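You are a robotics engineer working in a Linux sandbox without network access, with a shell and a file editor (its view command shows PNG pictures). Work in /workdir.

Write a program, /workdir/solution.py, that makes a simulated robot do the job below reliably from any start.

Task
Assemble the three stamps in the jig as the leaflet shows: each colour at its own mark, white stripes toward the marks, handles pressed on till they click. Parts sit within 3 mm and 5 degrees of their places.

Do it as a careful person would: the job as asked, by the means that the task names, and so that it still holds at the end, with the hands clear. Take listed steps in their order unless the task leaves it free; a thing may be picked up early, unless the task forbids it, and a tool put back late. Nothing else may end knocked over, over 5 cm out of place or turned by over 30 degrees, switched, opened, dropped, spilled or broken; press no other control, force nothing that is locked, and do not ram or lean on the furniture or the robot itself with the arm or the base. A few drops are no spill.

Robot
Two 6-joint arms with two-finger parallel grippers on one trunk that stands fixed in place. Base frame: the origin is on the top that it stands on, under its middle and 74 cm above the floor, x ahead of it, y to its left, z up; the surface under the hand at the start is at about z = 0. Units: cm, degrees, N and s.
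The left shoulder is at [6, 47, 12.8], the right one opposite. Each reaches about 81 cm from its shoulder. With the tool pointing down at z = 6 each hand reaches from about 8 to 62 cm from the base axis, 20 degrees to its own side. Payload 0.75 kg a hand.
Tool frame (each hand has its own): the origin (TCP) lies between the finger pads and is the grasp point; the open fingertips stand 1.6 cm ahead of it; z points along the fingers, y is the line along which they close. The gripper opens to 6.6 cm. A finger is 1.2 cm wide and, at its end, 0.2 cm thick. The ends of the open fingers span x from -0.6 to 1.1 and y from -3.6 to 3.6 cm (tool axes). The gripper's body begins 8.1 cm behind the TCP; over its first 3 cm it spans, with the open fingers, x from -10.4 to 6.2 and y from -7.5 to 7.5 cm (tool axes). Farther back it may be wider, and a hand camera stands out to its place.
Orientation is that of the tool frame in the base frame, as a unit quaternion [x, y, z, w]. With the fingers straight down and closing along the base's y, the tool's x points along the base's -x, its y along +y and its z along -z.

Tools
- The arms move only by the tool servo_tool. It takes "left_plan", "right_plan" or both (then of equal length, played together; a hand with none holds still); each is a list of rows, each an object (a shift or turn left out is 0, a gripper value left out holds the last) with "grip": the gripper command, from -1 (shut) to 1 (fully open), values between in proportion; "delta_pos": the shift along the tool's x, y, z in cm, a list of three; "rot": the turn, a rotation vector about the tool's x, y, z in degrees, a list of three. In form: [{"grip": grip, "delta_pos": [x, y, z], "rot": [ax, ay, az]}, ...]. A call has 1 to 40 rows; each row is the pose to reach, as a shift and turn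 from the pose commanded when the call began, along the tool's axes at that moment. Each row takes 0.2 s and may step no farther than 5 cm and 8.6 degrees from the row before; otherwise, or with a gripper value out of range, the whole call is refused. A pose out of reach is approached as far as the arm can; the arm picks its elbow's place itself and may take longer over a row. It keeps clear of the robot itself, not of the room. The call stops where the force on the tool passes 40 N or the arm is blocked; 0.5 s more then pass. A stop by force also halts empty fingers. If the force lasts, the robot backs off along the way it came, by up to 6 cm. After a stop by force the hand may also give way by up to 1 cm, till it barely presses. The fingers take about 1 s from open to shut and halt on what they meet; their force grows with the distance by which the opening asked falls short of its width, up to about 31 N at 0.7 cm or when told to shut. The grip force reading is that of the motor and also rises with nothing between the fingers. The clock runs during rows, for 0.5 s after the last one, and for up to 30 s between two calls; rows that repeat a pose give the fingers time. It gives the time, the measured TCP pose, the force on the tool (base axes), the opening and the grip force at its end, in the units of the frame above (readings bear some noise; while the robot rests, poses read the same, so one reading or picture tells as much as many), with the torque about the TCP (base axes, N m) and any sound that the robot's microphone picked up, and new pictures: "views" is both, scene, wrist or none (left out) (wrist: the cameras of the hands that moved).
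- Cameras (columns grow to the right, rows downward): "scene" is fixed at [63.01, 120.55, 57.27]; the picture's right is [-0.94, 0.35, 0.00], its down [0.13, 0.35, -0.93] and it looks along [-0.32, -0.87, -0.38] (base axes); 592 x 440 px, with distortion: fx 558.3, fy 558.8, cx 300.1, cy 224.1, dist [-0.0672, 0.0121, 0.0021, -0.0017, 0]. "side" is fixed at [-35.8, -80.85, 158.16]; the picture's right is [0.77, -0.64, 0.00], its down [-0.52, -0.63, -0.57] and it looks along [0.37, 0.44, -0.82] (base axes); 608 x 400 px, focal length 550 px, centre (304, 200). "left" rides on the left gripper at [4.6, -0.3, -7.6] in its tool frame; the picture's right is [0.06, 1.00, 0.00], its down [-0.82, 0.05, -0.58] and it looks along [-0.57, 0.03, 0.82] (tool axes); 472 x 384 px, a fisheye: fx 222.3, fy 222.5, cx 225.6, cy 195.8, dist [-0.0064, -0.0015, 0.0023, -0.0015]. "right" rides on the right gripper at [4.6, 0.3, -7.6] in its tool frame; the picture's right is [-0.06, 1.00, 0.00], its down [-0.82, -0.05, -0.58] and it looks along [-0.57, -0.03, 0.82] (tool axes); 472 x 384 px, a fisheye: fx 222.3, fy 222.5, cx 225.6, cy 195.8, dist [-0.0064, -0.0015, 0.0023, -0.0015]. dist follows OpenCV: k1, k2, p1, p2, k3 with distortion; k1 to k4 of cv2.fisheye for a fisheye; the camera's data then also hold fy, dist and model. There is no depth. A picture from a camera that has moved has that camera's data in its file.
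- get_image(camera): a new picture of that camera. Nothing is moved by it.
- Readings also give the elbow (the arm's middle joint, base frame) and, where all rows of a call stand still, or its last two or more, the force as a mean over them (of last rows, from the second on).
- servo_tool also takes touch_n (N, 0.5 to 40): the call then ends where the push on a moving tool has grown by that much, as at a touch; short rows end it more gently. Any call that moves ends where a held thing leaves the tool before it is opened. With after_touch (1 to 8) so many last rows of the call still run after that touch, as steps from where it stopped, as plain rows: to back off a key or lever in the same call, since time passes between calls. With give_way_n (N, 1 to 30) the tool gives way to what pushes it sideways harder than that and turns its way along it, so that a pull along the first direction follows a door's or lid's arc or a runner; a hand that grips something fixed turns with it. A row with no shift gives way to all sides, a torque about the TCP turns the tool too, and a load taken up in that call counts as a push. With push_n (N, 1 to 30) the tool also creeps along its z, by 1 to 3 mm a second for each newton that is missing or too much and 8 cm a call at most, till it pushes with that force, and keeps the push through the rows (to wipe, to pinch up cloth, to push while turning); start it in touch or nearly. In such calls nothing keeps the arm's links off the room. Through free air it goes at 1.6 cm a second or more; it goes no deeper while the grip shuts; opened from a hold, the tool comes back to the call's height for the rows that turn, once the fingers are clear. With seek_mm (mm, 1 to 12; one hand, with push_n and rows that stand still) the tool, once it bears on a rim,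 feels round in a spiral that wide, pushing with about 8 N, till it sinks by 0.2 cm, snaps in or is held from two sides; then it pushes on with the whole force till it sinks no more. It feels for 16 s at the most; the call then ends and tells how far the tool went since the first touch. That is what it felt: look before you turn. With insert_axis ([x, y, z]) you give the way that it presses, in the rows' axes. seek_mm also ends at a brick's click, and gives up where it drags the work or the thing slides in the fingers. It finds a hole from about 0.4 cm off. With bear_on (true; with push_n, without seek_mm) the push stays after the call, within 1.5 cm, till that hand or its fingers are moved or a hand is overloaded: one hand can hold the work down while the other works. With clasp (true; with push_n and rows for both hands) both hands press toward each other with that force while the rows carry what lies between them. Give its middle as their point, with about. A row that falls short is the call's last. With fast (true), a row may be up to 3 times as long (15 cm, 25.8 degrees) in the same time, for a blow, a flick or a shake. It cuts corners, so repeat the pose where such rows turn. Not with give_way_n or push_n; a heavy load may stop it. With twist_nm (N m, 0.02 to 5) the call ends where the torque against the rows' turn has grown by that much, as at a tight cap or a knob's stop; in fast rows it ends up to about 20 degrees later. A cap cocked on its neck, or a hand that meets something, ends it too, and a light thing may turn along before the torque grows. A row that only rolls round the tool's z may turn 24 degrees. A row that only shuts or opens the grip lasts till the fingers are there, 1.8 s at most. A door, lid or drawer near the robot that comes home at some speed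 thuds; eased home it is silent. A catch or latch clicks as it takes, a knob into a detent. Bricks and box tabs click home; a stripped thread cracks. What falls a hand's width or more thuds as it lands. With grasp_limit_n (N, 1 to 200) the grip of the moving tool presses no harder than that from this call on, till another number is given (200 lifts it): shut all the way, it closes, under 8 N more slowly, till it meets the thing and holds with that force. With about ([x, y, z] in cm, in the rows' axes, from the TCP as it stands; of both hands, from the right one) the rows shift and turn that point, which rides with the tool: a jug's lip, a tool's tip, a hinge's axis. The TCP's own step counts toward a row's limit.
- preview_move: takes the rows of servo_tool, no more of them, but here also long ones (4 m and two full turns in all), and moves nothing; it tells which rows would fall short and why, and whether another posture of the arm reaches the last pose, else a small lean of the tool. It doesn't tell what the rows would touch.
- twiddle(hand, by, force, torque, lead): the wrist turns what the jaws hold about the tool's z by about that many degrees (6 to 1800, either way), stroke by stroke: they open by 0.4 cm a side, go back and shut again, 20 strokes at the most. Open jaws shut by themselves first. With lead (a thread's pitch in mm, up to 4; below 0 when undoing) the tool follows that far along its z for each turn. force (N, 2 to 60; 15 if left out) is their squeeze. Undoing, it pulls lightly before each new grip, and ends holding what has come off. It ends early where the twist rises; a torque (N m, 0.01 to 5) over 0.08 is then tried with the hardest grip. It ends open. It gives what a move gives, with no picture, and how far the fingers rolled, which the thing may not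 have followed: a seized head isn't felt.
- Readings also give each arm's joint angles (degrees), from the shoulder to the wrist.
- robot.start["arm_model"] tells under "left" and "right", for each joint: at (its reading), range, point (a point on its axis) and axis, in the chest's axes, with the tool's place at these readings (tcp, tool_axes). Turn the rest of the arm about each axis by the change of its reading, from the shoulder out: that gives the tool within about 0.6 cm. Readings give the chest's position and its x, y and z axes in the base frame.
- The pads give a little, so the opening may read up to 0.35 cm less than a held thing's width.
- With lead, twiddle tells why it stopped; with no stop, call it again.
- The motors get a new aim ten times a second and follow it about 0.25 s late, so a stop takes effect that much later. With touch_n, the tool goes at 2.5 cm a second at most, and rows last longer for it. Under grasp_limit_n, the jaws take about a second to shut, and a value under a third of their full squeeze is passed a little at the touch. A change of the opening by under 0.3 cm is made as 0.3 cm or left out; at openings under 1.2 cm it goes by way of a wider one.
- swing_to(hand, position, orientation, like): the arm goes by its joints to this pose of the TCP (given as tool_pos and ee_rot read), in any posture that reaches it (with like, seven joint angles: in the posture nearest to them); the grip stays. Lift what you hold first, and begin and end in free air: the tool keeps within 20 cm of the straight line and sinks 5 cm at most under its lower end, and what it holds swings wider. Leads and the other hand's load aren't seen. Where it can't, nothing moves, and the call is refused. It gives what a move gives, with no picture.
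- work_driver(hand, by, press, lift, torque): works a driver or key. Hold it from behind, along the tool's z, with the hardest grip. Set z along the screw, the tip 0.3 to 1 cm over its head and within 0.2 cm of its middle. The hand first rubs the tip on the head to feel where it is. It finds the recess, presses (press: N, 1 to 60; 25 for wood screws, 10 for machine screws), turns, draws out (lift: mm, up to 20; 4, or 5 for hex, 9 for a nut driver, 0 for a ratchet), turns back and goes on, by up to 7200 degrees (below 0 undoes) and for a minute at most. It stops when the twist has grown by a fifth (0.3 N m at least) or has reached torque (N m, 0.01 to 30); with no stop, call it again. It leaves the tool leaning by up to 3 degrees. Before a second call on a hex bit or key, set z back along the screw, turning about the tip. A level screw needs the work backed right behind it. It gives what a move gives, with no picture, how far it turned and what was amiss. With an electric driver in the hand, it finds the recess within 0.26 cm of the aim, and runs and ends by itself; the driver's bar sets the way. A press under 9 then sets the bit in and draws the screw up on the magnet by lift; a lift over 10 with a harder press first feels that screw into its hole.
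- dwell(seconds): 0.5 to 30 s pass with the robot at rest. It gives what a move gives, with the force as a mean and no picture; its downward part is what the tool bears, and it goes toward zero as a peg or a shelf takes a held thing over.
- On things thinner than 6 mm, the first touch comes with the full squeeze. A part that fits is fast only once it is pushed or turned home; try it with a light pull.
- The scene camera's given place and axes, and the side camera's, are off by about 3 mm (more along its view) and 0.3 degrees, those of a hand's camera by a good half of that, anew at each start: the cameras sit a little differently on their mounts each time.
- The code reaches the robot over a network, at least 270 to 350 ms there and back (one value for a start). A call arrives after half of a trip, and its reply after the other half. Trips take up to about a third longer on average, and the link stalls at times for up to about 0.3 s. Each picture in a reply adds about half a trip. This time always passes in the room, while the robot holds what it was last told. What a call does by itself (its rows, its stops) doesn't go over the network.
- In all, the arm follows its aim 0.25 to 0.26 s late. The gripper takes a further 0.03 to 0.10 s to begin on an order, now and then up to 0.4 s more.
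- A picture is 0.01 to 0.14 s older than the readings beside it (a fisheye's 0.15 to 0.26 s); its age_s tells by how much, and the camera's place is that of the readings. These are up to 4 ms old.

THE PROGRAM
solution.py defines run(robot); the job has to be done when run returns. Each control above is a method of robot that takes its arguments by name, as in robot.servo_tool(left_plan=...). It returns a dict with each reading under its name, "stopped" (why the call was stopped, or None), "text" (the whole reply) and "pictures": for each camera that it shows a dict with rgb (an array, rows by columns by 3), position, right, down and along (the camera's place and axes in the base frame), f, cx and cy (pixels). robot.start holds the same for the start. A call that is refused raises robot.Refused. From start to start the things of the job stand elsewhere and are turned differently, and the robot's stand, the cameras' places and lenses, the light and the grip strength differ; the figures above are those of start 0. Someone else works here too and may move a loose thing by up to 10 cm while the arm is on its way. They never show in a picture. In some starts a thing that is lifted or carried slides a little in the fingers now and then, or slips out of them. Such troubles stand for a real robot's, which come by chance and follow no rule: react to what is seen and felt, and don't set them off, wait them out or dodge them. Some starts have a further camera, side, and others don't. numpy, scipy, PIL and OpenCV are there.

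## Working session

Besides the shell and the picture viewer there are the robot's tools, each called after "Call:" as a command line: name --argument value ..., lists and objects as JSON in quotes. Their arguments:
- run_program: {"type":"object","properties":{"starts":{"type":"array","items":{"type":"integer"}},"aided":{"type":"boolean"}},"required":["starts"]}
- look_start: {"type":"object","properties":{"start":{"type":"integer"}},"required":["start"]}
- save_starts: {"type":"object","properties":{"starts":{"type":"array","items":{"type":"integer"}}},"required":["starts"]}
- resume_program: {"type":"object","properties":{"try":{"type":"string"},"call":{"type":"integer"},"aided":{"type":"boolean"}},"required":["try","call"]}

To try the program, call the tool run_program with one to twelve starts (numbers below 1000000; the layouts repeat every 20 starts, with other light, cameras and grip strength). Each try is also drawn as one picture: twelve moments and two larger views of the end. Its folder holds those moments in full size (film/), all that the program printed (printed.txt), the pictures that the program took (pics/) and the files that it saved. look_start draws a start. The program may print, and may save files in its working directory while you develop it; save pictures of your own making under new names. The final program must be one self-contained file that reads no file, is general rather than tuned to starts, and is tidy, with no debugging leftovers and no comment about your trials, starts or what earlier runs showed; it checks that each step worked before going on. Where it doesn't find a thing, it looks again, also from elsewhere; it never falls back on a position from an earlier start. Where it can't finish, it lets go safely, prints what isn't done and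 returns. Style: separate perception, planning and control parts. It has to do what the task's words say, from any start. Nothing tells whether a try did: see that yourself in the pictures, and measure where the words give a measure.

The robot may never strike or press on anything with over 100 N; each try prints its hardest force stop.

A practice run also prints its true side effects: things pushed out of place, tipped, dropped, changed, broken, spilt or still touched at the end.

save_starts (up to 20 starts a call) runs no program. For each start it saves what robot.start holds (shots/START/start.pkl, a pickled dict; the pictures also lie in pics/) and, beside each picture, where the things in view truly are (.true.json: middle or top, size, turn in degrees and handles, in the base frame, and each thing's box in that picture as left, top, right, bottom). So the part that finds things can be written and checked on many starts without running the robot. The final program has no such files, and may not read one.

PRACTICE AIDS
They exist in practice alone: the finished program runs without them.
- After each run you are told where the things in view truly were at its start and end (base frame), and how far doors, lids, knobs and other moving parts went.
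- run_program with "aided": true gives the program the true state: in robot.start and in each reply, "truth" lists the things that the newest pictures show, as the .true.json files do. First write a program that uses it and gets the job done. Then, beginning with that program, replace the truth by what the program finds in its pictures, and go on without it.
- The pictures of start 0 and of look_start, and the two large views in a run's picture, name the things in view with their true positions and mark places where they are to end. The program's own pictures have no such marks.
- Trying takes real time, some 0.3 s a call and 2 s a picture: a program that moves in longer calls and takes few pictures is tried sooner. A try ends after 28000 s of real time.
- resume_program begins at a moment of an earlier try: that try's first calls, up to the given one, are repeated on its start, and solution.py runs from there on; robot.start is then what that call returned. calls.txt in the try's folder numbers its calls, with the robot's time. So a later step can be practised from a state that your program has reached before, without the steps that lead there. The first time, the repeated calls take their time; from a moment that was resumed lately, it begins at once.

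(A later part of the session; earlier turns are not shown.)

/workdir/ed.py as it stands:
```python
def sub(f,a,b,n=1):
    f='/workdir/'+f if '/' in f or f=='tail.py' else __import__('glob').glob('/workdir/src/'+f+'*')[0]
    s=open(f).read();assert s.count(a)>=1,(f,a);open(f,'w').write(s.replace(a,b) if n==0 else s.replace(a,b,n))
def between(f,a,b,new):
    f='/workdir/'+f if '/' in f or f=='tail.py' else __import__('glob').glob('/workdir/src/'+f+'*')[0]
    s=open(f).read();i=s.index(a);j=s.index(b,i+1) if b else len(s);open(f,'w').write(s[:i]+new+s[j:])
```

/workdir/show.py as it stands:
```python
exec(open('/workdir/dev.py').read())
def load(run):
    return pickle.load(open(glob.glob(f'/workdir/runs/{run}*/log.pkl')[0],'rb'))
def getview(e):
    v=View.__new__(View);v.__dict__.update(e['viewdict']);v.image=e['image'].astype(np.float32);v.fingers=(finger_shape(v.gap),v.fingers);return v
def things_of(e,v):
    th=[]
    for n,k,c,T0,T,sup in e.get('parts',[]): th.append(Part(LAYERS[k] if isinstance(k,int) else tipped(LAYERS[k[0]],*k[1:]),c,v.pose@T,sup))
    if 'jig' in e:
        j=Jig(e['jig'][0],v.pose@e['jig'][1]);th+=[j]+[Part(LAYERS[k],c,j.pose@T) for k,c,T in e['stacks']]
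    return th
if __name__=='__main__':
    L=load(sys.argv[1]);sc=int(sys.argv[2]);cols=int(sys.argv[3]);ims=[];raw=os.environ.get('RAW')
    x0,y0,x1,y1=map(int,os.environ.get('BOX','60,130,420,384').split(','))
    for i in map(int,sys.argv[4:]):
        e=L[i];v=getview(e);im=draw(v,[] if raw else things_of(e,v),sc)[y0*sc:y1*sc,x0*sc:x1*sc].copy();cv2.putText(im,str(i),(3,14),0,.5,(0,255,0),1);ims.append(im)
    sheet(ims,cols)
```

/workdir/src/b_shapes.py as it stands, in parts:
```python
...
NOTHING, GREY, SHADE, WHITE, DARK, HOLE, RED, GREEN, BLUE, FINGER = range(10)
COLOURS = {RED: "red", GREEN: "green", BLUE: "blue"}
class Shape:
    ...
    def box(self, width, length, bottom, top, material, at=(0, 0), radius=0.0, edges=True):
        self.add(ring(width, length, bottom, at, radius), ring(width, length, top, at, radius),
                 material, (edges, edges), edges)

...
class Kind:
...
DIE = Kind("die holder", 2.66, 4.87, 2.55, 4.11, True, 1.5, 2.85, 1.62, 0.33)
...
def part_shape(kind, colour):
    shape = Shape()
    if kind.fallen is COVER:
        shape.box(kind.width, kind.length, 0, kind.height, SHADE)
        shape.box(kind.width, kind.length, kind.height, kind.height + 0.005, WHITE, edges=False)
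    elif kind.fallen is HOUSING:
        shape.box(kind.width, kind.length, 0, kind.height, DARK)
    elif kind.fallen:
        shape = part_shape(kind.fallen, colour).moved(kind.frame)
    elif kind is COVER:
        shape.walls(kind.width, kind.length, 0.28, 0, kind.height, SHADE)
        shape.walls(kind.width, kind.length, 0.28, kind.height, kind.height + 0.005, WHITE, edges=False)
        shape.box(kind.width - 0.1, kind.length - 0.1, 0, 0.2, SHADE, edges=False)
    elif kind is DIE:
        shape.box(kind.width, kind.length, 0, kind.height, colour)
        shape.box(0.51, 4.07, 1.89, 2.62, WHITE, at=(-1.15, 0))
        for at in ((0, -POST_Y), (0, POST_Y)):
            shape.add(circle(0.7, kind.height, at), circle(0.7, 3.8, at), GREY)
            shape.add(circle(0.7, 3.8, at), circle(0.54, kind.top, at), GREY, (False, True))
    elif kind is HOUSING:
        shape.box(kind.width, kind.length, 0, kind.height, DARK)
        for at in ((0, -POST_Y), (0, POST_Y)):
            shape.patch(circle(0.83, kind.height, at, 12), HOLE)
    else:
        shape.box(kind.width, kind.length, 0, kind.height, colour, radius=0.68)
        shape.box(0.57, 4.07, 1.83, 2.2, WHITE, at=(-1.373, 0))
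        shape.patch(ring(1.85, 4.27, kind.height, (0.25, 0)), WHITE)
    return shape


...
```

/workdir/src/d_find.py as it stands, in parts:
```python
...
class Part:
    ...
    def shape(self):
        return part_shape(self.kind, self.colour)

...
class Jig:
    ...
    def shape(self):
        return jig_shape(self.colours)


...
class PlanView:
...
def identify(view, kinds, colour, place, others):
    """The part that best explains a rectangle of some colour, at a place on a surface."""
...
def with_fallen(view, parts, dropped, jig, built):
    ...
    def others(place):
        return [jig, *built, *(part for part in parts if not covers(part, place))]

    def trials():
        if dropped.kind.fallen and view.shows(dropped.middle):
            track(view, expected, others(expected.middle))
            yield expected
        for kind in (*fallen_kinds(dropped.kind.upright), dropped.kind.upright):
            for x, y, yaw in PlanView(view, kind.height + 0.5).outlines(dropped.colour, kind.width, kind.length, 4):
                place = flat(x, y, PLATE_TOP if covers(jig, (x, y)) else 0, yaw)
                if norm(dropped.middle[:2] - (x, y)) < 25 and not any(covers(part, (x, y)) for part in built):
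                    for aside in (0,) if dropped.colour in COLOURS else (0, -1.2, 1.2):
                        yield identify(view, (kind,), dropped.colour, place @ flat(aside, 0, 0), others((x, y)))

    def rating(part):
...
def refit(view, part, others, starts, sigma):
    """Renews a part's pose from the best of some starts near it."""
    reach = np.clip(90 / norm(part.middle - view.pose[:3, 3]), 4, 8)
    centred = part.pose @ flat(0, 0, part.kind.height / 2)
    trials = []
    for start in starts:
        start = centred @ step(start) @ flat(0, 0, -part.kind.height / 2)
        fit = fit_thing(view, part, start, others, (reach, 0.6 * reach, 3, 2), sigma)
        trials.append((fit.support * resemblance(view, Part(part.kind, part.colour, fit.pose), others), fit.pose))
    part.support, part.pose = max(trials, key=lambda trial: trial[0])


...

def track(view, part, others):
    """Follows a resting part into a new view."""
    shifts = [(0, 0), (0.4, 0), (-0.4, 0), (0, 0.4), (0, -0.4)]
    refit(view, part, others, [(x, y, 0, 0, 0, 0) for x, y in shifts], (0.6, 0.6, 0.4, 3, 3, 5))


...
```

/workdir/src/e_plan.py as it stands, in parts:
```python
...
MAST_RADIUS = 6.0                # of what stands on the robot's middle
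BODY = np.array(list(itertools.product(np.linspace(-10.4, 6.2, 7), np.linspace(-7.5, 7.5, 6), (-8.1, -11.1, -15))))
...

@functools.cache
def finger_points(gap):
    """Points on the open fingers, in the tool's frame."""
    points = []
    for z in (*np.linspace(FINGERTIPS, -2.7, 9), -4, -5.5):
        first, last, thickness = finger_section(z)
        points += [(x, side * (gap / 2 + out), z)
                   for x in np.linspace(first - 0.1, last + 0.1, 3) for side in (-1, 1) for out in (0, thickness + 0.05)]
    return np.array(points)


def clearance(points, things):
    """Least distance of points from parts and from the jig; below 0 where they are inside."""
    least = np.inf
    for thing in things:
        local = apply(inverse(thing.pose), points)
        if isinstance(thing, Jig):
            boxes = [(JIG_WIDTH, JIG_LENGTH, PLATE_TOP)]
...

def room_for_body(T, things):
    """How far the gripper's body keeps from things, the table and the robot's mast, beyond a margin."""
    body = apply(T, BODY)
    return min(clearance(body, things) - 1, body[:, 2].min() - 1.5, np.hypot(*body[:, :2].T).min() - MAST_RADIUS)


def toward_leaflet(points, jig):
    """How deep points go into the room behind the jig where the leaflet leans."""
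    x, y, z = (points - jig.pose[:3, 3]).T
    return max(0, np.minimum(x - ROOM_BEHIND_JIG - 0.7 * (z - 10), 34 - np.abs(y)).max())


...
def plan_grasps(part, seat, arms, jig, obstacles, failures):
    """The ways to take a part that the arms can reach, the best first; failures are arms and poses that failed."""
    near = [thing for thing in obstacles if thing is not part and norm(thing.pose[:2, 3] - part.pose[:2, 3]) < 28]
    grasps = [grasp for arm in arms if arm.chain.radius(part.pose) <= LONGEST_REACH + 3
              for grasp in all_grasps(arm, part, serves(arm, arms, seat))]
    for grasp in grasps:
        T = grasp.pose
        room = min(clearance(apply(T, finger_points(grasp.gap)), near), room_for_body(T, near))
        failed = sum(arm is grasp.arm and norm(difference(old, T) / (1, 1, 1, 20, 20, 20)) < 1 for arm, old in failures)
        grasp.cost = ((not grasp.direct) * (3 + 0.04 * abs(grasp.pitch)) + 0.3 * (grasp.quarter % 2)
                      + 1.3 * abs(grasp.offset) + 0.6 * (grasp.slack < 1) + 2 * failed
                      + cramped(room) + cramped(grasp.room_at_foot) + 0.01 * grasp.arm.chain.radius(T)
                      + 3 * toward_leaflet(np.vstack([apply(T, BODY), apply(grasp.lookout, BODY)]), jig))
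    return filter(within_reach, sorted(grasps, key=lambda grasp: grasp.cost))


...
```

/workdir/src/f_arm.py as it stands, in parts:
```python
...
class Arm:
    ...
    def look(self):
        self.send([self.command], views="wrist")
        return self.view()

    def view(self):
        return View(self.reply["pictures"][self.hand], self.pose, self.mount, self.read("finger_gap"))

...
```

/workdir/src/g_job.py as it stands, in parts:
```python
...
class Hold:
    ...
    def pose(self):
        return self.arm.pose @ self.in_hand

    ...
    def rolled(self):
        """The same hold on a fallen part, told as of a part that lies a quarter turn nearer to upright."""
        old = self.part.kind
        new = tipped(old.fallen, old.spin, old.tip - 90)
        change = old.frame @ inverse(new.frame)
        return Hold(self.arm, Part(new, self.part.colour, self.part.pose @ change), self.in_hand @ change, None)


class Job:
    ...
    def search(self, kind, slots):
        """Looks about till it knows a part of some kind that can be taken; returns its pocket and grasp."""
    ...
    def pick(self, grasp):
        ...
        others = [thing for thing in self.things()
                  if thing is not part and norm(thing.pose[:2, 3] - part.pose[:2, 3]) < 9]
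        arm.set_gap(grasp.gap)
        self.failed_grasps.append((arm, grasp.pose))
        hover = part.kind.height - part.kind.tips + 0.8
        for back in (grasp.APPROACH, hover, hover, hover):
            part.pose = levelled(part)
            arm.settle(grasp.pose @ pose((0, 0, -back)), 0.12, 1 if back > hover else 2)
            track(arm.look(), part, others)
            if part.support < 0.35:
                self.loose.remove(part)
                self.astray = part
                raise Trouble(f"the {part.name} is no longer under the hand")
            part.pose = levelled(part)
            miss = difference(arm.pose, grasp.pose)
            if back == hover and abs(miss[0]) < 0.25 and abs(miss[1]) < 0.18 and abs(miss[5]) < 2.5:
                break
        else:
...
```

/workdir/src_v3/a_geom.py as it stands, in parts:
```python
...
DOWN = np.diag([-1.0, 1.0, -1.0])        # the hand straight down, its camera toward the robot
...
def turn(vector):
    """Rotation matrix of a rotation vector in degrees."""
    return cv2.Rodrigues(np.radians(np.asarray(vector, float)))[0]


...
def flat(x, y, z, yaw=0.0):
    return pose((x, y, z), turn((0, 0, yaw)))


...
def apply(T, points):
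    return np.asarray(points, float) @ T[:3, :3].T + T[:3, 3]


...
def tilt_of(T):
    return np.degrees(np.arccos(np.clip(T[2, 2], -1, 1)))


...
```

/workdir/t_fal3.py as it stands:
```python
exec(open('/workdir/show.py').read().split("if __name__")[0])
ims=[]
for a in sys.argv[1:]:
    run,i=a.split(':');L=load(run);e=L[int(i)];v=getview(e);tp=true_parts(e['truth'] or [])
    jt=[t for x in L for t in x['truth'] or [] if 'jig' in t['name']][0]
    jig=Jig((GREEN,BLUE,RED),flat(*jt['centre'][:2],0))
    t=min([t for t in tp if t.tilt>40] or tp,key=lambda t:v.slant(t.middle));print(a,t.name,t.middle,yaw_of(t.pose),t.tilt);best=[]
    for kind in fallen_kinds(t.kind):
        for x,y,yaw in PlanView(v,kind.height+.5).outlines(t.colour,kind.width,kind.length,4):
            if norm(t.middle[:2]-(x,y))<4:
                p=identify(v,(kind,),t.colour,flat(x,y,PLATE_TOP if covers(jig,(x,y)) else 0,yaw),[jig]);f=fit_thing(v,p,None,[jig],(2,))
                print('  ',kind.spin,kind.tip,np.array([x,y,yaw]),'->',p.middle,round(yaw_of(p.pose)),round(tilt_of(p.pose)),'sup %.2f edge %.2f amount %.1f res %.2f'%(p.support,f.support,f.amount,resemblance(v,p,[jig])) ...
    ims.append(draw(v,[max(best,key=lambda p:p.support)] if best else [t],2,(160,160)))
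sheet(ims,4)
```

Call:
run_program --starts '[201,204,206]' --aided true

```text
start 201: the program ran to its end; ended at 2804 s after 1199 calls; force stops 0; side effects: none; picture: runs/028_start201/film.png
truly, at the start (base frame, cm): dust cover middle [13.5, 12.8, 0.8], turned -109.0 degrees; red die holder middle [43.3, 30.3, 2.7], turned 50.0 degrees; stamp housing middle [23.0, -36.9, 1.5], turned -70.0 degrees; dust cover middle [41.8, 12.0, 1.4], turned -9.0 degrees; blue die holder middle [51.5, 35.2, 2.3], turned -67.0 degrees; stamp housing middle [42.9, -44.5, 1.5], turned 86.0 degrees; dust cover middle [34.2, 9.8, 1.3], turned 9.0 degrees; green die holder middle [17.9, 20.5, 2.4], turned -158.0 degrees; stamp housing middle [35.2, -25.5, 1.4], turned -45.0 degrees; red stamp handle middle [51.1, -41.3, 1.5], turned -122.0 degrees; blue stamp handle middle [29.9, -51.7, 1.6], turned 13.0 degrees; green stamp handle middle [31.5, -40.5, 1.7], turned 28.0 degrees; stamp jig middle [34.0, -8.0, 1.0], turned -90.0 degrees; cover board middle [35.0, 22.5, 0.3], turned -90.0 degrees; stamp leaflet middle [61.0, -8.0, 13.3], turned -90.0 degrees; handle board middle [35.0, -38.5, 0.3], turned -90.0 degrees
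truly, at the end (base frame, cm): dust cover middle [34.7, -16.3, 2.2], turned -90.0 degrees; red die holder middle [34.7, 0.1, 3.7], turned -90.0 degrees; stamp housing middle [34.6, -8.1, 3.8], turned 90.0 degrees; dust cover middle [34.7, 0.1, 2.2], turned 90.0 degrees; blue die holder middle [34.7, -8.1, 3.7], turned -90.0 degrees; stamp housing middle [34.7, 0.1, 3.8], turned 90.0 degrees; dust cover middle [34.7, -8.1, 2.2], turned -90.0 degrees; green die holder middle [34.8, -16.3, 3.7], turned -90.0 degrees; stamp housing middle [34.7, -16.3, 3.8], turned -90.0 degrees; red stamp handle middle [34.7, 0.1, 5.8], turned -90.0 degrees; blue stamp handle middle [34.7, -8.1, 5.8], turned -90.0 degrees; green stamp handle middle [34.8, -16.3, 5.8], turned -90.0 degrees; cover board middle [35.0, 22.5, 0.3], turned -90.0 degrees; handle board middle [35.0, -38.5, 0.3], turned -90.0 degrees; printed yellow t-shirt middle [32.0, 46.2, 3.0], its own corners (two of the hem, then the upper outer ends) [[32.5, 38.4, 0.1], [31.7, 45.6, 0.1], [41.9, 51.2, 0.1], [24.4, 40.8, 0.1]], the middle of its top edge [34.3, 54.7, 0.5], 20% lying open; stamp jig middle [34.0, -8.0, 1.0], turned -90.0 degrees
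The green stamp is done. The blue stamp is done. The red stamp is done. 7 troubles
calls 1199 pics 256 cpu 172

start 204: the program ran to its end; ended at 2482 s after 1114 calls; force stops 0; side effects: none; picture: runs/028_start204/film.png
truly, at the start (base frame, cm): dust cover middle [20.0, 24.7, 1.4], turned -14.0 degrees; red die holder middle [39.6, 27.8, 2.7], turned -177.0 degrees; stamp housing middle [22.2, -28.1, 1.5], turned 165.0 degrees; dust cover middle [28.4, 14.2, 1.4], turned 157.0 degrees; blue die holder middle [49.1, 30.4, 2.7], turned -119.0 degrees; stamp housing middle [34.6, -22.3, 1.5], turned -144.0 degrees; dust cover middle [29.3, 23.2, 1.4], turned 130.0 degrees; green die holder middle [23.9, 34.0, 2.7], turned 25.0 degrees; stamp housing middle [41.6, -31.0, 1.5], turned 149.0 degrees; red stamp handle middle [50.6, -40.3, 1.6], turned -104.0 degrees; blue stamp handle middle [28.6, -37.4, 1.7], turned -25.0 degrees; green stamp handle middle [43.6, -43.3, 1.7], turned 82.0 degrees; stamp jig middle [34.0, -3.0, 1.0], turned -90.0 degrees; cover board middle [34.8, 24.7, 0.3], turned -90.0 degrees; stamp leaflet middle [61.0, -3.0, 13.3], turned -90.0 degrees; handle board middle [35.0, -33.5, 0.3], turned -90.0 degrees
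truly, at the end (base frame, cm): dust cover middle [34.7, -11.3, 2.2], turned -90.0 degrees; red die holder middle [34.8, 5.1, 3.8], turned -90.0 degrees; stamp housing middle [20.5, 0.1, 0.9], turned -178.0 degrees; dust cover middle [34.7, -3.1, 2.2], turned -90.0 degrees; stamp housing middle [34.9, -11.3, 3.8], turned -90.0 degrees; dust cover middle [34.8, 5.1, 2.2], turned -90.0 degrees; green die holder middle [34.8, -11.3, 3.7], turned -90.0 degrees; stamp housing middle [34.7, -3.1, 3.8], turned -90.0 degrees; red stamp handle middle [50.6, -40.3, 1.6], turned -104.0 degrees; blue stamp handle middle [34.7, -3.1, 5.8], turned -90.0 degrees; green stamp handle middle [34.8, -11.3, 5.8], turned -90.0 degrees; handle board middle [35.0, -33.5, 0.3], turned -90.0 degrees; cover board middle [34.8, 24.7, 0.3], turned -90.0 degrees; printed yellow t-shirt middle [32.1, 51.3, 3.2], its own corners (two of the hem, then the upper outer ends) [[32.5, 43.4, 0.1], [31.7, 50.6, 0.1], [41.9, 56.2, 0.1], [24.4, 45.8, 0.1]], the middle of its top edge [34.3, 59.7, 0.5], 20% lying open; stamp jig middle [34.0, -3.0, 1.0], turned -90.0 degrees; stamp leaflet middle [61.0, -3.0, 13.3], turned -90.0 degrees
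The green stamp is done. The blue stamp is done. The red stamp is not done, it lacks: housing, handle. 6 troubles
calls 1114 pics 244 cpu 159

start 206: the program ran to its end; ended at 2150 s after 876 calls; force stops 0; side effects: none; picture: runs/028_start206/film.png
truly, at the start (base frame, cm): dust cover middle [22.0, 38.0, 1.4], turned 175.0 degrees; red die holder middle [31.3, 14.2, 2.5], turned 80.0 degrees; stamp housing middle [21.7, -27.2, 1.5], turned 7.0 degrees; dust cover middle [33.0, 28.7, 1.4], turned -170.0 degrees; blue die holder middle [41.4, 22.2, 2.7], turned 78.0 degrees; stamp housing middle [34.7, -20.8, 1.4], turned 143.0 degrees; dust cover middle [46.1, 16.2, 1.4], turned 176.0 degrees; green die holder middle [8.7, 18.5, 2.1], turned 141.0 degrees; stamp housing middle [39.5, -30.4, 1.5], turned -115.0 degrees; red stamp handle middle [50.0, -32.1, 1.6], turned -41.0 degrees; blue stamp handle middle [22.1, -36.3, 1.7], turned 109.0 degrees; green stamp handle middle [41.8, -39.3, 1.7], turned -172.0 degrees; stamp jig middle [34.0, -3.0, 1.0], turned -90.0 degrees; stamp leaflet middle [61.0, -3.0, 13.3], turned -90.0 degrees; cover board middle [35.0, 27.5, 0.3], turned -90.0 degrees; handle board middle [34.2, -34.2, 0.3], turned -89.0 degrees
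truly, at the end (base frame, cm): dust cover middle [34.7, -11.2, 2.2], turned -90.0 degrees; red die holder middle [21.0, -1.3, 2.3], turned 93.0 degrees; stamp housing middle [34.7, -11.3, 3.8], turned 90.0 degrees; dust cover middle [34.7, -3.1, 2.2], turned 90.0 degrees; blue die holder middle [34.8, -3.1, 3.7], turned -90.0 degrees; stamp housing middle [34.7, -20.8, 1.4], turned 143.0 degrees; dust cover middle [34.8, 5.2, 2.2], turned 90.0 degrees; green die holder middle [34.7, -11.3, 3.7], turned -90.0 degrees; stamp housing middle [34.7, -3.1, 3.8], turned 90.0 degrees; red stamp handle middle [50.0, -32.2, 1.6], turned -41.0 degrees; blue stamp handle middle [34.8, -3.1, 5.8], turned -90.0 degrees; green stamp handle middle [34.7, -11.3, 5.8], turned -90.0 degrees; handle board middle [34.2, -34.2, 0.3], turned -89.0 degrees; cover board middle [35.0, 27.5, 0.3], turned -90.0 degrees; printed yellow t-shirt middle [32.1, 51.3, 3.2], its own corners (two of the hem, then the upper outer ends) [[32.5, 43.4, 0.1], [31.7, 50.6, 0.1], [41.9, 56.2, 0.1], [24.4, 45.8, 0.1]], the middle of its top edge [34.3, 59.7, 0.5], 20% lying open; stamp jig middle [34.0, -3.0, 1.0], turned -90.0 degrees
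The green stamp is done. The blue stamp is done. The red stamp is not done, it lacks: die holder, housing, handle. 19 troubles
calls 876 pics 228 cpu 206
```

```bash
cd /workdir; cat > ro.py <<'E'
import sys,re,glob
for run in sys.argv[1:]:
    print('==',run);last=None;rep=0;out=[]
    for l in open(glob.glob(f'runs/{run}*/notes.txt')[0]):
        w=l.split()
        if len(w)<3: continue
        if w[2]=='take' and 'fallen' in l: t='T:'+re.search(r'fallen (\w+)',l)[1][:3]+' '+re.search(r'((left|right) \d \w+)',l)[1].replace('left ','L').replace('right ','R')[:4]
        elif w[2]=='take': t='t'
        elif w[2]=='TROUBLE': t='\n  '+' '.join(w[:2]+w[3:-3])[:70]+' |'
        elif w[2]=='TRUTH':
            m=[x for x in re.findall(r'\] -?[\d.]+ (\d+)\]',l) if int(x)>40]
            if not m or m[0]==last: continue
            last=m[0];t=f'<{w[1]}:{m[0]}>'
        elif w[2]=='sunk': t='IN';last=None
        else: continue
        out.append(t)
    print(' '.join(out))
E
python ro.py 028_start201 028_start204 028_start206 | cut -c1-420
```

```text
== 028_start201

  c47 p12 TIPPED ON PURPOSE dust cover | <p13:90> T:dus L2 F <p17:91> <p18:90> T:dus R0 T t IN 
  c159 p35 TIPPED ON PURPOSE dust cover | <p36:180> t IN <p46:180> T:dus L2 F <p49:179> T:dus R0 F <p55:180> T:dus R0 T <p58:92> <p59:90> T:dus L0 T t IN 
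  c357 p75 TIPPED ON PURPOSE red die holder | <p76:90> t t T:die R0 F t IN <p98:90> T:die R0 F <p101:89> <p102:97> <p103:90> T:die R0 T 
  c529 p109 TIPPED ON PURPOSE red die holder | T:die L2 T 
  c545 p113 the fingers met something beside the red fallen die holder | T:die L2 F <p117:91> t <p121:90> T:die R0 T t IN t IN 
  c721 p151 TIPPED ON PURPOSE housing | <p152:90> t IN <p164:90> t IN <p173:90> T:hou L2 T <p176:170> <p177:180> T:hou R2 F T:hou R0 T <p184:92> <p185:90> T:hou L0 T t IN IN 
  c957 p206 TIPPED ON PURPOSE blue handle | t IN T:han R2 F <p221:179> t <p225:180> t IN <p237:180> T:han L0 T <p240:90> T:han R0 T t IN
== 028_start204

  c47 p12 TIPPED ON PURPOSE dust cover | t IN 
  c90 p24 the dust cover is no longer under the hand | 
  c117 p28 TIPPED ON PURPOSE dust cover | t IN t t IN 
  c227 p56 TIPPED ON PURPOSE red die holder | <p57:90> t T:die R2 F t IN <p76:90> T:die L0 T 
  c319 p77 the red fallen die holder is no longer under the hand | T:die L2 F t t IN <p99:90> T:die R0 T t IN 
  c486 p114 TIPPED ON PURPOSE housing | <p115:90> t IN t IN IN <p139:90> T:hou L0 T <p143:176> <p144:180> T:hou L2 F <p148:178> <p149:180> T:hou R0 F <p152:179> T:hou R0 F <p156:180> T:hou R0 F T:hou R0 F T:hou R0 F T:hou R0 F <p172:179> T:hou R0 F <p176:180> T:hou R0 F T:hou R0 F <p184:179> <p185:180> T:hou R0 F T:hou R0 F <p192:179> T:hou R0 F <p196:180> T:hou R2 F <p200:179> <p201:180> T:hou R2 F <p204:179> <p205:
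== 028_start206

  c46 p12 TIPPED ON PURPOSE dust cover | <p13:90> t IN t <p28:90> t 
  c118 p30 the dust cover is no longer under the hand | t IN <p42:90> T:dus L2 T 
  c173 p46 the arm fell short | T:dus R0 F <p51:89> <p52:90> T:dus R0 T t IN 
  c288 p68 TIPPED ON PURPOSE red die holder | <p69:90> T:die R0 F 
  c306 p72 the fingers met something beside the red fallen die holder | t t T:die L0 F 
  c368 p83 the fingers met something beside the red fallen die holder | <p84:127> t IN <p93:127> t IN <p103:127> 
  c433 p103 the red fallen die holder is not where it was | 
  c454 p109 the red fallen die holder is not where it was | 
  c475 p115 the red fallen die holder is not where it was | 
  c496 p121 the red fallen die holder is not where it was | 
  c517 p127 the red fallen die holder is not where it was | T:die R2 F 
  c538 p133 the red fallen die holder is no longer under the hand | 
  c547 p135 the red fallen die holder is not where it was | 
  c601 p154 the red die holder is not where it was | 
  c618 p159 the red fallen die holder is not where it was | 
  c637 p164 the red fallen die holder is not where it was | 
  c656 p169 the red fallen die holder is not where it was | 
  c675 p174 the red fallen die holder is not where it was | 
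  c694 p179 the red fallen die holder is not where it was | t IN t IN IN t IN t IN
```

```bash
cd /workdir; grep -E "^c[0-9]+ p(14[3-9]|15[0-6]) " runs/028_start204/notes.txt | grep -E "take|stopover|set down|scan" | cut -c1-250; echo; grep -E "^c[0-9]+ p(69|7[0-2]|8[0-4]) " runs/028_start206/notes.txt | grep -E "take|stopover|set down|scan|grasp|TRUTH" | cut -c1-250; python show.py 028_start206 1 4 70 71 72 81 82 83 84 103
```

```text
c609 p144 scan [[fallen housing 0 180 [23.48 0.40 -0.76] 5.19 0.97]]
c612 p145 scan [[fallen housing 0 180 [23.24 0.37 -0.50] 4.63 0.88]]
c612 p145 take fallen housing 2 left 2 False 3.50 o/p/s 0 0 1.50 [23.26 0.35 -1.40] 1.56
c620 p147 stopover fallen housing 180 [[21.00 0.00 0.00] -90.00 0.00]
c633 p148 set down [21.02 -0.20 -0.66] 0.56 [-0.60 1.50 11.40]
c641 p149 scan [[fallen housing 0 180 [20.34 0.39 -0.19] -89.25 0.95]]
c641 p149 take fallen housing 2 right 0 False 3.49 o/p/s 0 0 1.50 [20.35 0.38 -1.10] 0.83
c649 p151 stopover fallen housing 180 [[21.00 0.00 0.00] -90.00 0.00]
c659 p152 set down [20.90 0.14 -0.11] 0.61 [1.60 4.10 15.20]
c663 p153 scan [[fallen housing 0 180 [20.80 0.01 0.32] -89.34 0.81]]
c663 p153 take fallen housing 2 right 0 False 3.49 o/p/s 0 0 1.50 [20.78 0.03 -0.59] 1.69
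c672 p155 stopover fallen housing 180 [[21.00 0.00 0.00] -90.00 0.00]
c682 p156 set down [20.93 0.09 -0.11] 0.38 [1.00 0.80 16.90]

c295 p69       TRUTH [[red die h [21.00 0.80 2.40] 95.00 90]]
c295 p69 scan [[red fallen die holder -90 90 [20.84 -0.19 2.41] 5.35 0.79]]
c300 p70       TRUTH [[red die h [21.00 0.80 2.40] 95.00 90]]
c300 p70 scan [[red fallen die holder -90 90 [21.08 0.49 1.92] -177.14 0.85]]
c300 p70 take red fallen die holder 2 right 0 False 3.50 o/p/s 0 0 1.50 [21.17 0.52 -0.51] 2.13
c303 p71       TRUTH [[red die h [21.00 0.80 2.40] 95.00 90]]
c305 p72       TRUTH [[red die h [21.00 0.80 2.40] 95.00 90]]
c306 p72 at grasp [0.08 0.28 0.76 -0.82 -0.15 -0.11] 0.85
c349 p80       TRUTH [[red die h [20.90 -0.70 2.40] 94.00 90] [blue die  [15.00 4.30 5.60] -90.00 1]]
c356 p80 set down [14.94 3.83 -0.05] 0.30 [1.20 -3.80 16.20]
c361 p81       TRUTH [[red die h [20.90 -0.70 2.40] 94.00 90]]
c361 p81 scan [[red fallen die holder 90 90 [20.87 -1.74 2.61] -175.56 0.84]]
c361 p81 take red fallen die holder 2 left 0 False 3.51 o/p/s 0 0 1.50 [20.87 -1.82 0.18] 2.03
c364 p82       TRUTH [[red die h [20.90 -0.70 2.40] 94.00 90]]
c367 p83       TRUTH [[red die h [20.90 -0.70 2.40] 94.00 90]]
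c368 p83 at grasp [0.02 -0.15 0.67 0.51 -0.02 0.12] 0.86
c376 p84       TRUTH [[red die h [21.00 -1.30 2.30] 93.00 127] [green die [15.10 -3.60 2.10] -30.00 0]]
c376 p84 scan []
c376 p84 take green die holder 0 right 0 True 0.74 o/p/s 0 0 1.50 [15.09 -3.16 -0.41] 1.16
```

View /workdir/v/a.png

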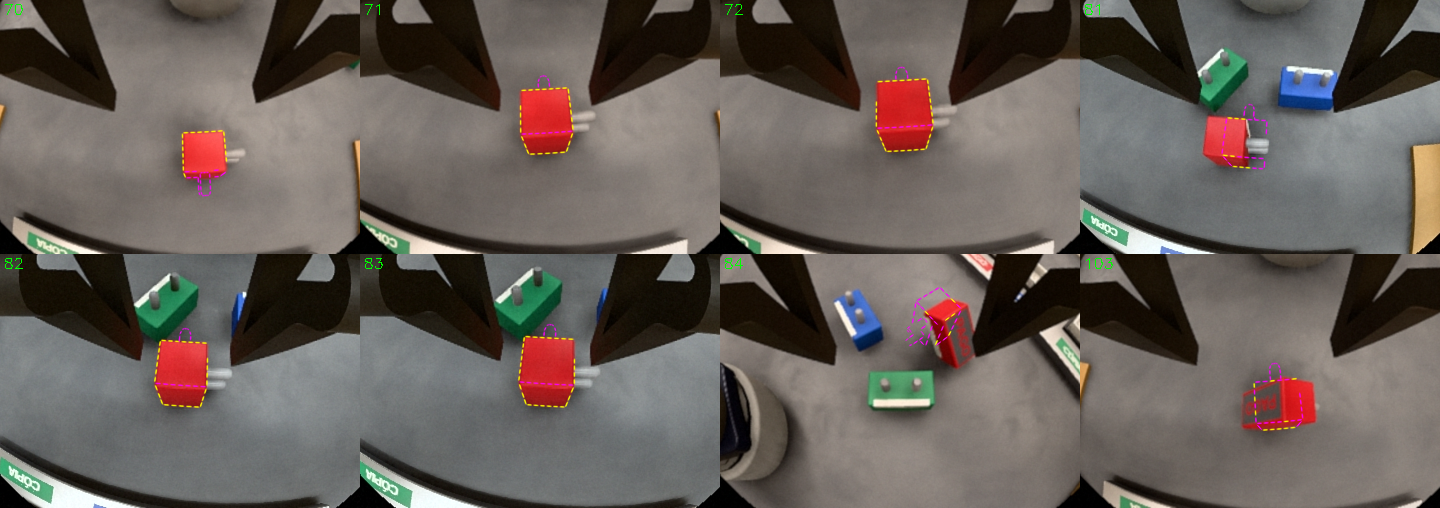

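```bash
cd /workdir; f(){ grep -E "^c[0-9]+ p($2) " runs/028_start$1/notes.txt | grep -E "take|stopover|set down|scan|grasp|TRUTH|TEXT|TROUBLE" | cut -c1-230; echo; }; f 206 "4[3-6]"; f 204 "7[6-8]"; f 201 "11[0-3]"; f 206 "2[89]|3[01]"; f 204 "2[3-5]"
```

```text
c164 p43       TRUTH [[dust cove [11.00 -0.40 1.70] 2.00 90]]
c167 p44       TRUTH [[dust cove [11.00 -0.40 1.70] 2.00 90]]
c169 p45       TRUTH [[dust cove [11.00 -0.40 1.70] 2.00 90]]
c172 p46       TRUTH [[dust cove [11.00 -0.40 1.70] 2.00 90]]
c173 p46 TEXT left hand out of reach, approached as far as the arm can: row 6 (row 6: the arm would meet the robot's body; short by 0.4 cm and 0.0 degrees)
c173 p46 TROUBLE the arm fell short [10.28 1.01 2.50]

c316 p76       TRUTH [[red die h [21.10 -3.80 1.30] -178.00 90]]
c316 p76 scan [[red fallen die holder 180 90 [21.45 -4.80 0.71] 90.78 0.91]]
c316 p76 take red fallen die holder 2 left 0 True 1.02 o/p/s 0 35 1.50 [21.45 -4.83 -0.62] 1.24
c319 p77       TRUTH [[red die h [21.10 -3.80 1.30] -178.00 90]]
c319 p77 TROUBLE the red fallen die holder is no longer under the hand [21.52 -1.13 4.95]
c327 p78       TRUTH [[red die h [21.10 -3.80 1.30] -178.00 90]]
c327 p78 scan [[red fallen die holder 180 90 [21.01 -4.13 0.76] 89.90 0.82]]

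c535 p110       TRUTH [[red die h [17.20 7.10 1.30] -78.00 90]]
c535 p110 scan [[red fallen die holder 0 90 [16.44 6.99 1.15] 10.40 0.86]]
c538 p111       TRUTH [[red die h [17.20 7.10 1.30] -78.00 90]]
c538 p111 scan [[red fallen die holder 0 90 [16.26 6.86 1.02] 10.93 0.88]]
c538 p111 take red fallen die holder 2 left 2 True 0.84 o/p/s 0 -45 1.50 [16.29 6.90 -0.31] 2.23
c541 p112       TRUTH [[red die h [17.20 7.10 1.30] -78.00 90]]
c544 p113       TRUTH [[red die h [17.20 7.10 1.30] -78.00 90]]
c545 p113 at grasp [0.00 -0.28 1.02 0.76 0.17 2.17] 0.88
c545 p113 TROUBLE the fingers met something beside the red fallen die holder [17.90 6.71 3.30]

c102 p28       TRUTH [[dust cove [21.10 4.70 4.40] 90.00 1] [dust cove [11.00 -0.40 1.70] 2.00 90]]
c107 p28 set down [20.96 3.99 0.15] 0.19 [0.90 -4.40 14.50]
c115 p29       TRUTH [[dust cove [21.10 4.30 0.80] 90.00 0] [dust cove [11.00 -0.40 1.70] 2.00 90]]
c115 p29 scan [[dust cover 0 0 [21.44 4.83 0.81] -2.96 0.89]]
c115 p29 take dust cover 0 right 2 True 0.54 o/p/s 0 0 1.50 [21.43 4.84 0.06] 1.54
c118 p30       TRUTH [[dust cove [11.00 -0.40 1.70] 2.00 90]]
c118 p30 TROUBLE the dust cover is no longer under the hand [21.18 4.61 5.86]
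c124 p31       TRUTH [[dust cove [11.00 -0.40 1.70] 2.00 90]]
c124 p31 scan [[dust cover 0 0 [23.25 -1.85 0.19] -3.05 0.84]]

c86 p23 scan [[dust cover 0 0 [28.55 14.63 1.42] 65.63 0.75] [dust cover 0 0 [22.11 8.65 0.82] 109.54 0.93]]
c90 p24 TROUBLE the dust cover is no longer under the hand [23.24 5.37 4.81]
c98 p25 scan [[dust cover 0 0 [14.39 7.28 0.92] 110.62 0.89] [dust cover 0 0 [28.84 13.83 1.25] 66.07 0.75]]
```

```bash
cd /workdir; python show.py 028_start204 1 4 76 77 78 143; cp v/a.png v/b.png; python show.py 028_start201 1 4 111 112 113 114; python -c "
import cv2,numpy as np
cv2.imwrite('v/a.png',np.vstack([cv2.imread('v/b.png'),cv2.imread('v/a.png')]))"
```

```text
(no output)
```

View /workdir/v/a.png

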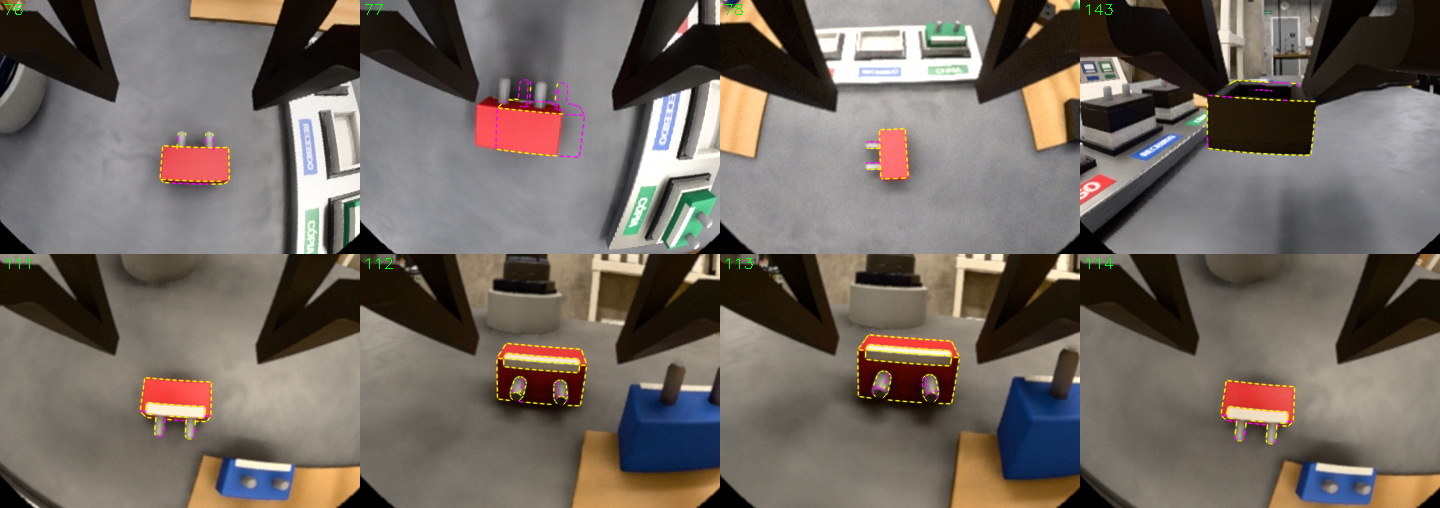

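```bash
cd /workdir; python - <<'E'
from ed import *
between('b','@functools.cache\ndef tipped(','@functools.cache\ndef part_shape','''@functools.cache
def tipped(kind, spin, tip):
    """The kind of a part that lies on its side or end (tip 90), or further over."""
    if not tip:
        return kind
    width, length, height = np.abs(turn((0, tip, 0)) @ turn((0, 0, spin))) @ (kind.width, kind.length, kind.height)
    return Kind(f"fallen {kind.name}", width, length, height, height, kind.striped and tip < 180, height / 2 - 0.15,
                fallen=kind, spin=spin, tip=tip)


def fallen_kinds(kind):
    """The ways in which a part can come to rest; a die holder that is further over leans on its posts."""
    sides = [(spin, 90) for spin in ((0, 180, 90, -90) if kind.striped else (0, 90))]
    return [tipped(kind, *way) for way in sides + ([(0, 127), (180, 127)] if kind is DIE else [(0, 180)])]


''')
sub('b','''        shape.box(0.51, 4.07, 1.89, 2.62, WHITE, at=(-1.15, 0))
''','''        shape.box(0.51, 4.07, 1.89, 2.62, WHITE, at=(-1.15, 0))
        shape.box(2.2, 4.4, -0.01, 0, DARK, edges=False)
''')
sub('d','''                    for aside in (0,) if dropped.colour in COLOURS else (0, -1.2, 1.2):
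                        yield identify(view, (kind,), dropped.colour, place @ flat(aside, 0, 0), others((x, y)))
''','''                    for start in starts:
                        yield identify(view, (kind,), dropped.colour, place @ start, others((x, y)))
''')
sub('d','''        for kind in (*fallen_kinds(dropped.kind.upright), dropped.kind.upright):
''','''        for kind in (*fallen_kinds(dropped.kind.upright), dropped.kind.upright):
            starts = [flat(aside, 0, 0) for aside in ((0,) if dropped.colour in COLOURS else (0, -1.2, 1.2))]
            starts += [flat(0, 0, 0, 90)] if abs(kind.width - kind.length) < 1.1 else []
''')
sub('d','''def track(view, part, others):
    """Follows a resting part into a new view."""
    shifts = [(0, 0), (0.4, 0), (-0.4, 0), (0, 0.4), (0, -0.4)]
''','''def track(view, part, others, spreads=(0.4,)):
    """Follows a resting part into a new view; spreads are how far off it may be (cm)."""
    shifts = [(0, 0)] + [shift for far in spreads for shift in ((far, 0), (-far, 0), (0, far), (0, -far))]
''')
sub('g','            track(arm.look(), part, others)\n','            track(arm.look(), part, others, (0.4, 1.1) if back > hover and grasp.pitch else (0.4,))\n')
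sub('g','new = tipped(old.fallen, old.spin, old.tip - 90)','new = tipped(old.fallen, old.spin, 90 if old.tip > 90 else 0)')
sub('g','told as of a part that lies a quarter turn nearer to upright','told as of a part that lies one roll nearer to upright')
between('e','def room_for_body(','def toward_leaflet','''def room_for_body(T, things, table=0.0):
    """How far the gripper's body keeps from things, the table and the robot's mast, beyond a margin.

    The camera and the fingers' links stand out below a hand that leans, so its margin is wider."""
    body = apply(T, BODY)
    margin = 1 + 0.03 * tilt_of(T @ pose(rotation=DOWN))
    return min(clearance(body, things) - margin, body[:, 2].min() - table - 1.5,
               np.hypot(*body[:, :2].T).min() - MAST_RADIUS)


''')
sub('e','room_for_body(T, near))','room_for_body(T, near, min(0, part.pose[2, 3])))')
E
sed -i 's/\*.7/*.7/' t_roll.py; python t_roll.py 1 24 | cut -c1-200; python t_fal3.py 028_start206:70 028_start206:81 028_start206:84 028_start206:103 028_start206:93 028_start206:109 028_start206:121 028_start206:133 | grep -E "start|sup (0.[6-9]|1)"
```

```text
dus 90/90 (43 -25 y162) | r q0 p0 c3.4 -> (21 0 y-90 t0) | r q0 p35 c0.6 -> (21 0 y180 t11) OK 0.3s
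die 180/90 (25 23 y-33) | l q0 p35 c0.3 -> (21 2 y60 t0) OK 0.1s
hou 90/90 (12 18 y14) | l q0 p35 c0.3 -> (21 0 y0 t11) OK 0.4s
han 180/90 (38 -14 y-17) | r q2 p-45 c0.5 -> (19 0 y-60 t9) OK 0.4s
dus 0/90 (25 -21 y-86) | r q0 p35 c0.3 -> (17 0 y180 t11) OK 0.2s
die 0/127 (21 -1 y173) | r q0 p0 c3.5 -> (21 0 y-90 t0) | r q0 p35 c2.4 -> (21 0 y-90 t0) | l q2 p0 c3.5 -> (21 0 y-90 t0) | l q2 p0 c3.5 -> (21 0 y-90 t0) | l q2 p0 c3.5 -> (21 0 y-90 t0) | l q2 p0 c
hou 0/180 (16 33 y6) | l q2 p-45 c0.2 -> (19 0 y-90 t9) | r q0 p35 c0.5 -> (17 0 y180 t11) OK 0.8s
han 0/90 (32 19 y41) | l q2 p-45 c0.4 -> (21 0 y-60 t9) OK 0.4s
dus 0/180 (12 2 y-15) | l q2 p-45 c0.5 -> (19 0 y-90 t9) | r q0 p35 c0.5 -> (17 0 y180 t11) OK 0.5s
die 0/90 (33 25 y33) | l q2 p-45 c0.4 -> (21 0 y-60 t9) OK 0.2s
hou 0/90 (40 1 y4) | l q2 p0 c4.4 -> (21 0 y-90 t0) | r q0 p35 c0.5 -> (17 0 y180 t11) OK 0.8s
han -90/90 (16 22 y66) | l q0 p35 c0.3 -> (21 -4 y-60 t11) OK 1.8s
dus 0/180 (18 21 y-111) | l q2 p-45 c0.3 -> (19 0 y-90 t9) | r q0 p35 c0.5 -> (17 0 y180 t11) OK 0.4s
die 0/90 (40 25 y136) | l q2 p0 c3.4 -> (21 0 y-90 t0) | l q2 p0 c3.5 -> (21 0 y-90 t0) | l q2 p0 c3.5 -> (21 0 y-90 t0) | l q2 p0 c3.5 -> (21 0 y-90 t0) | l q2 p0 c3.5 -> (21 0 y-90 t0) | l q2 p0 c3.
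hou 90/90 (20 -35 y52) | r q0 p35 c0.2 -> (21 0 y180 t11) OK 0.3s
han -90/90 (33 21 y167) | l q0 p35 c0.4 -> (21 -4 y-60 t11) OK 1.6s
dus 0/90 (27 28 y-28) | l q0 p0 c3.3 -> (21 0 y-90 t0) | r q0 p35 c0.5 -> (17 0 y180 t11) OK 0.3s
die -90/90 (12 12 y151) | l q0 p35 c0.3 -> (21 -4 y-60 t11) OK 1.7s
hou 0/180 (37 -20 y119) | r q2 p0 c3.4 -> (21 0 y-90 t0) | r q0 p35 c0.7 -> (21 0 y90 t0) | l q0 p0 c3.5 -> (21 0 y-90 t0) | r q0 p35 c0.5 -> (17 0 y180 t11) OK 1.2s
han 0/90 (39 -23 y-45) | r q2 p-45 c0.8 -> (21 0 y60 t9) OK 0.3s
dus 0/90 (35 -22 y-37) | r q2 p-45 c0.4 -> (21 0 y60 t9) OK 0.2s
die 0/90 (20 -6 y-142) | r q0 p35 c0.4 -> (21 0 y60 t0) OK 0.3s
hou 90/90 (24 16 y55) | l q0 p35 c0.4 -> (21 0 y0 t11) OK 0.4s
han 90/90 (40 9 y112) | l q0 p35 c0.5 -> (21 0 y0 t0) OK 0.2s
028_start206:70 red die holder [21.    0.8   1.62] -175.00000000000003 90
   90 90 [21.36  0.44  0.  ] -> [21.05  0.49  1.94] -177 1 sup 0.79 edge 0.89 amount 15.5 res 0.89
   -90 90 [21.36  0.44  0.  ] -> [21.06  0.49  1.94] -177 1 sup 0.80 edge 0.89 amount 15.5 res 0.89
028_start206:81 red die holder [20.9  -0.7   1.62] -176.00000000000003 90
   90 90 [21.12 -1.73  0.  ] -> [20.85 -1.75  2.56] -175 2 sup 0.73 edge 0.84 amount 14.2 res 0.86
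   -90 90 [21.12 -1.73  0.  ] -> [20.85 -1.79  2.52] -175 3 sup 0.69 edge 0.81 amount 16.2 res 0.85
028_start206:84 red die holder [21.   -1.3   1.52] -177.00000000000003 127
   180 127 [ 20.46  -2.29 160.  ] -> [21.31 -1.83  2.49] 159 5 sup 0.64 edge 0.74 amount 15.2 res 0.87
028_start206:103 red die holder [21.   -1.3   1.52] -177.00000000000003 127
028_start206:93 red die holder [21.   -1.3   1.52] -177.00000000000003 127
028_start206:109 red die holder [21.   -1.3   1.52] -177.00000000000003 127
028_start206:121 red die holder [21.   -1.3   1.52] -177.00000000000003 127
   -90 90 [21.26 -0.27  0.  ] -> [20.55 -0.96  2.23] -173 22 sup 0.60 edge 0.57 amount 16.3 res 0.86
028_start206:133 red die holder [21.   -1.3   1.52] -177.00000000000003 127
   -90 90 [20.18 -0.14 80.  ] -> [21.1  -1.28  2.56] 92 35 sup 0.74 edge 0.87 amount 23.6 res 0.85
```

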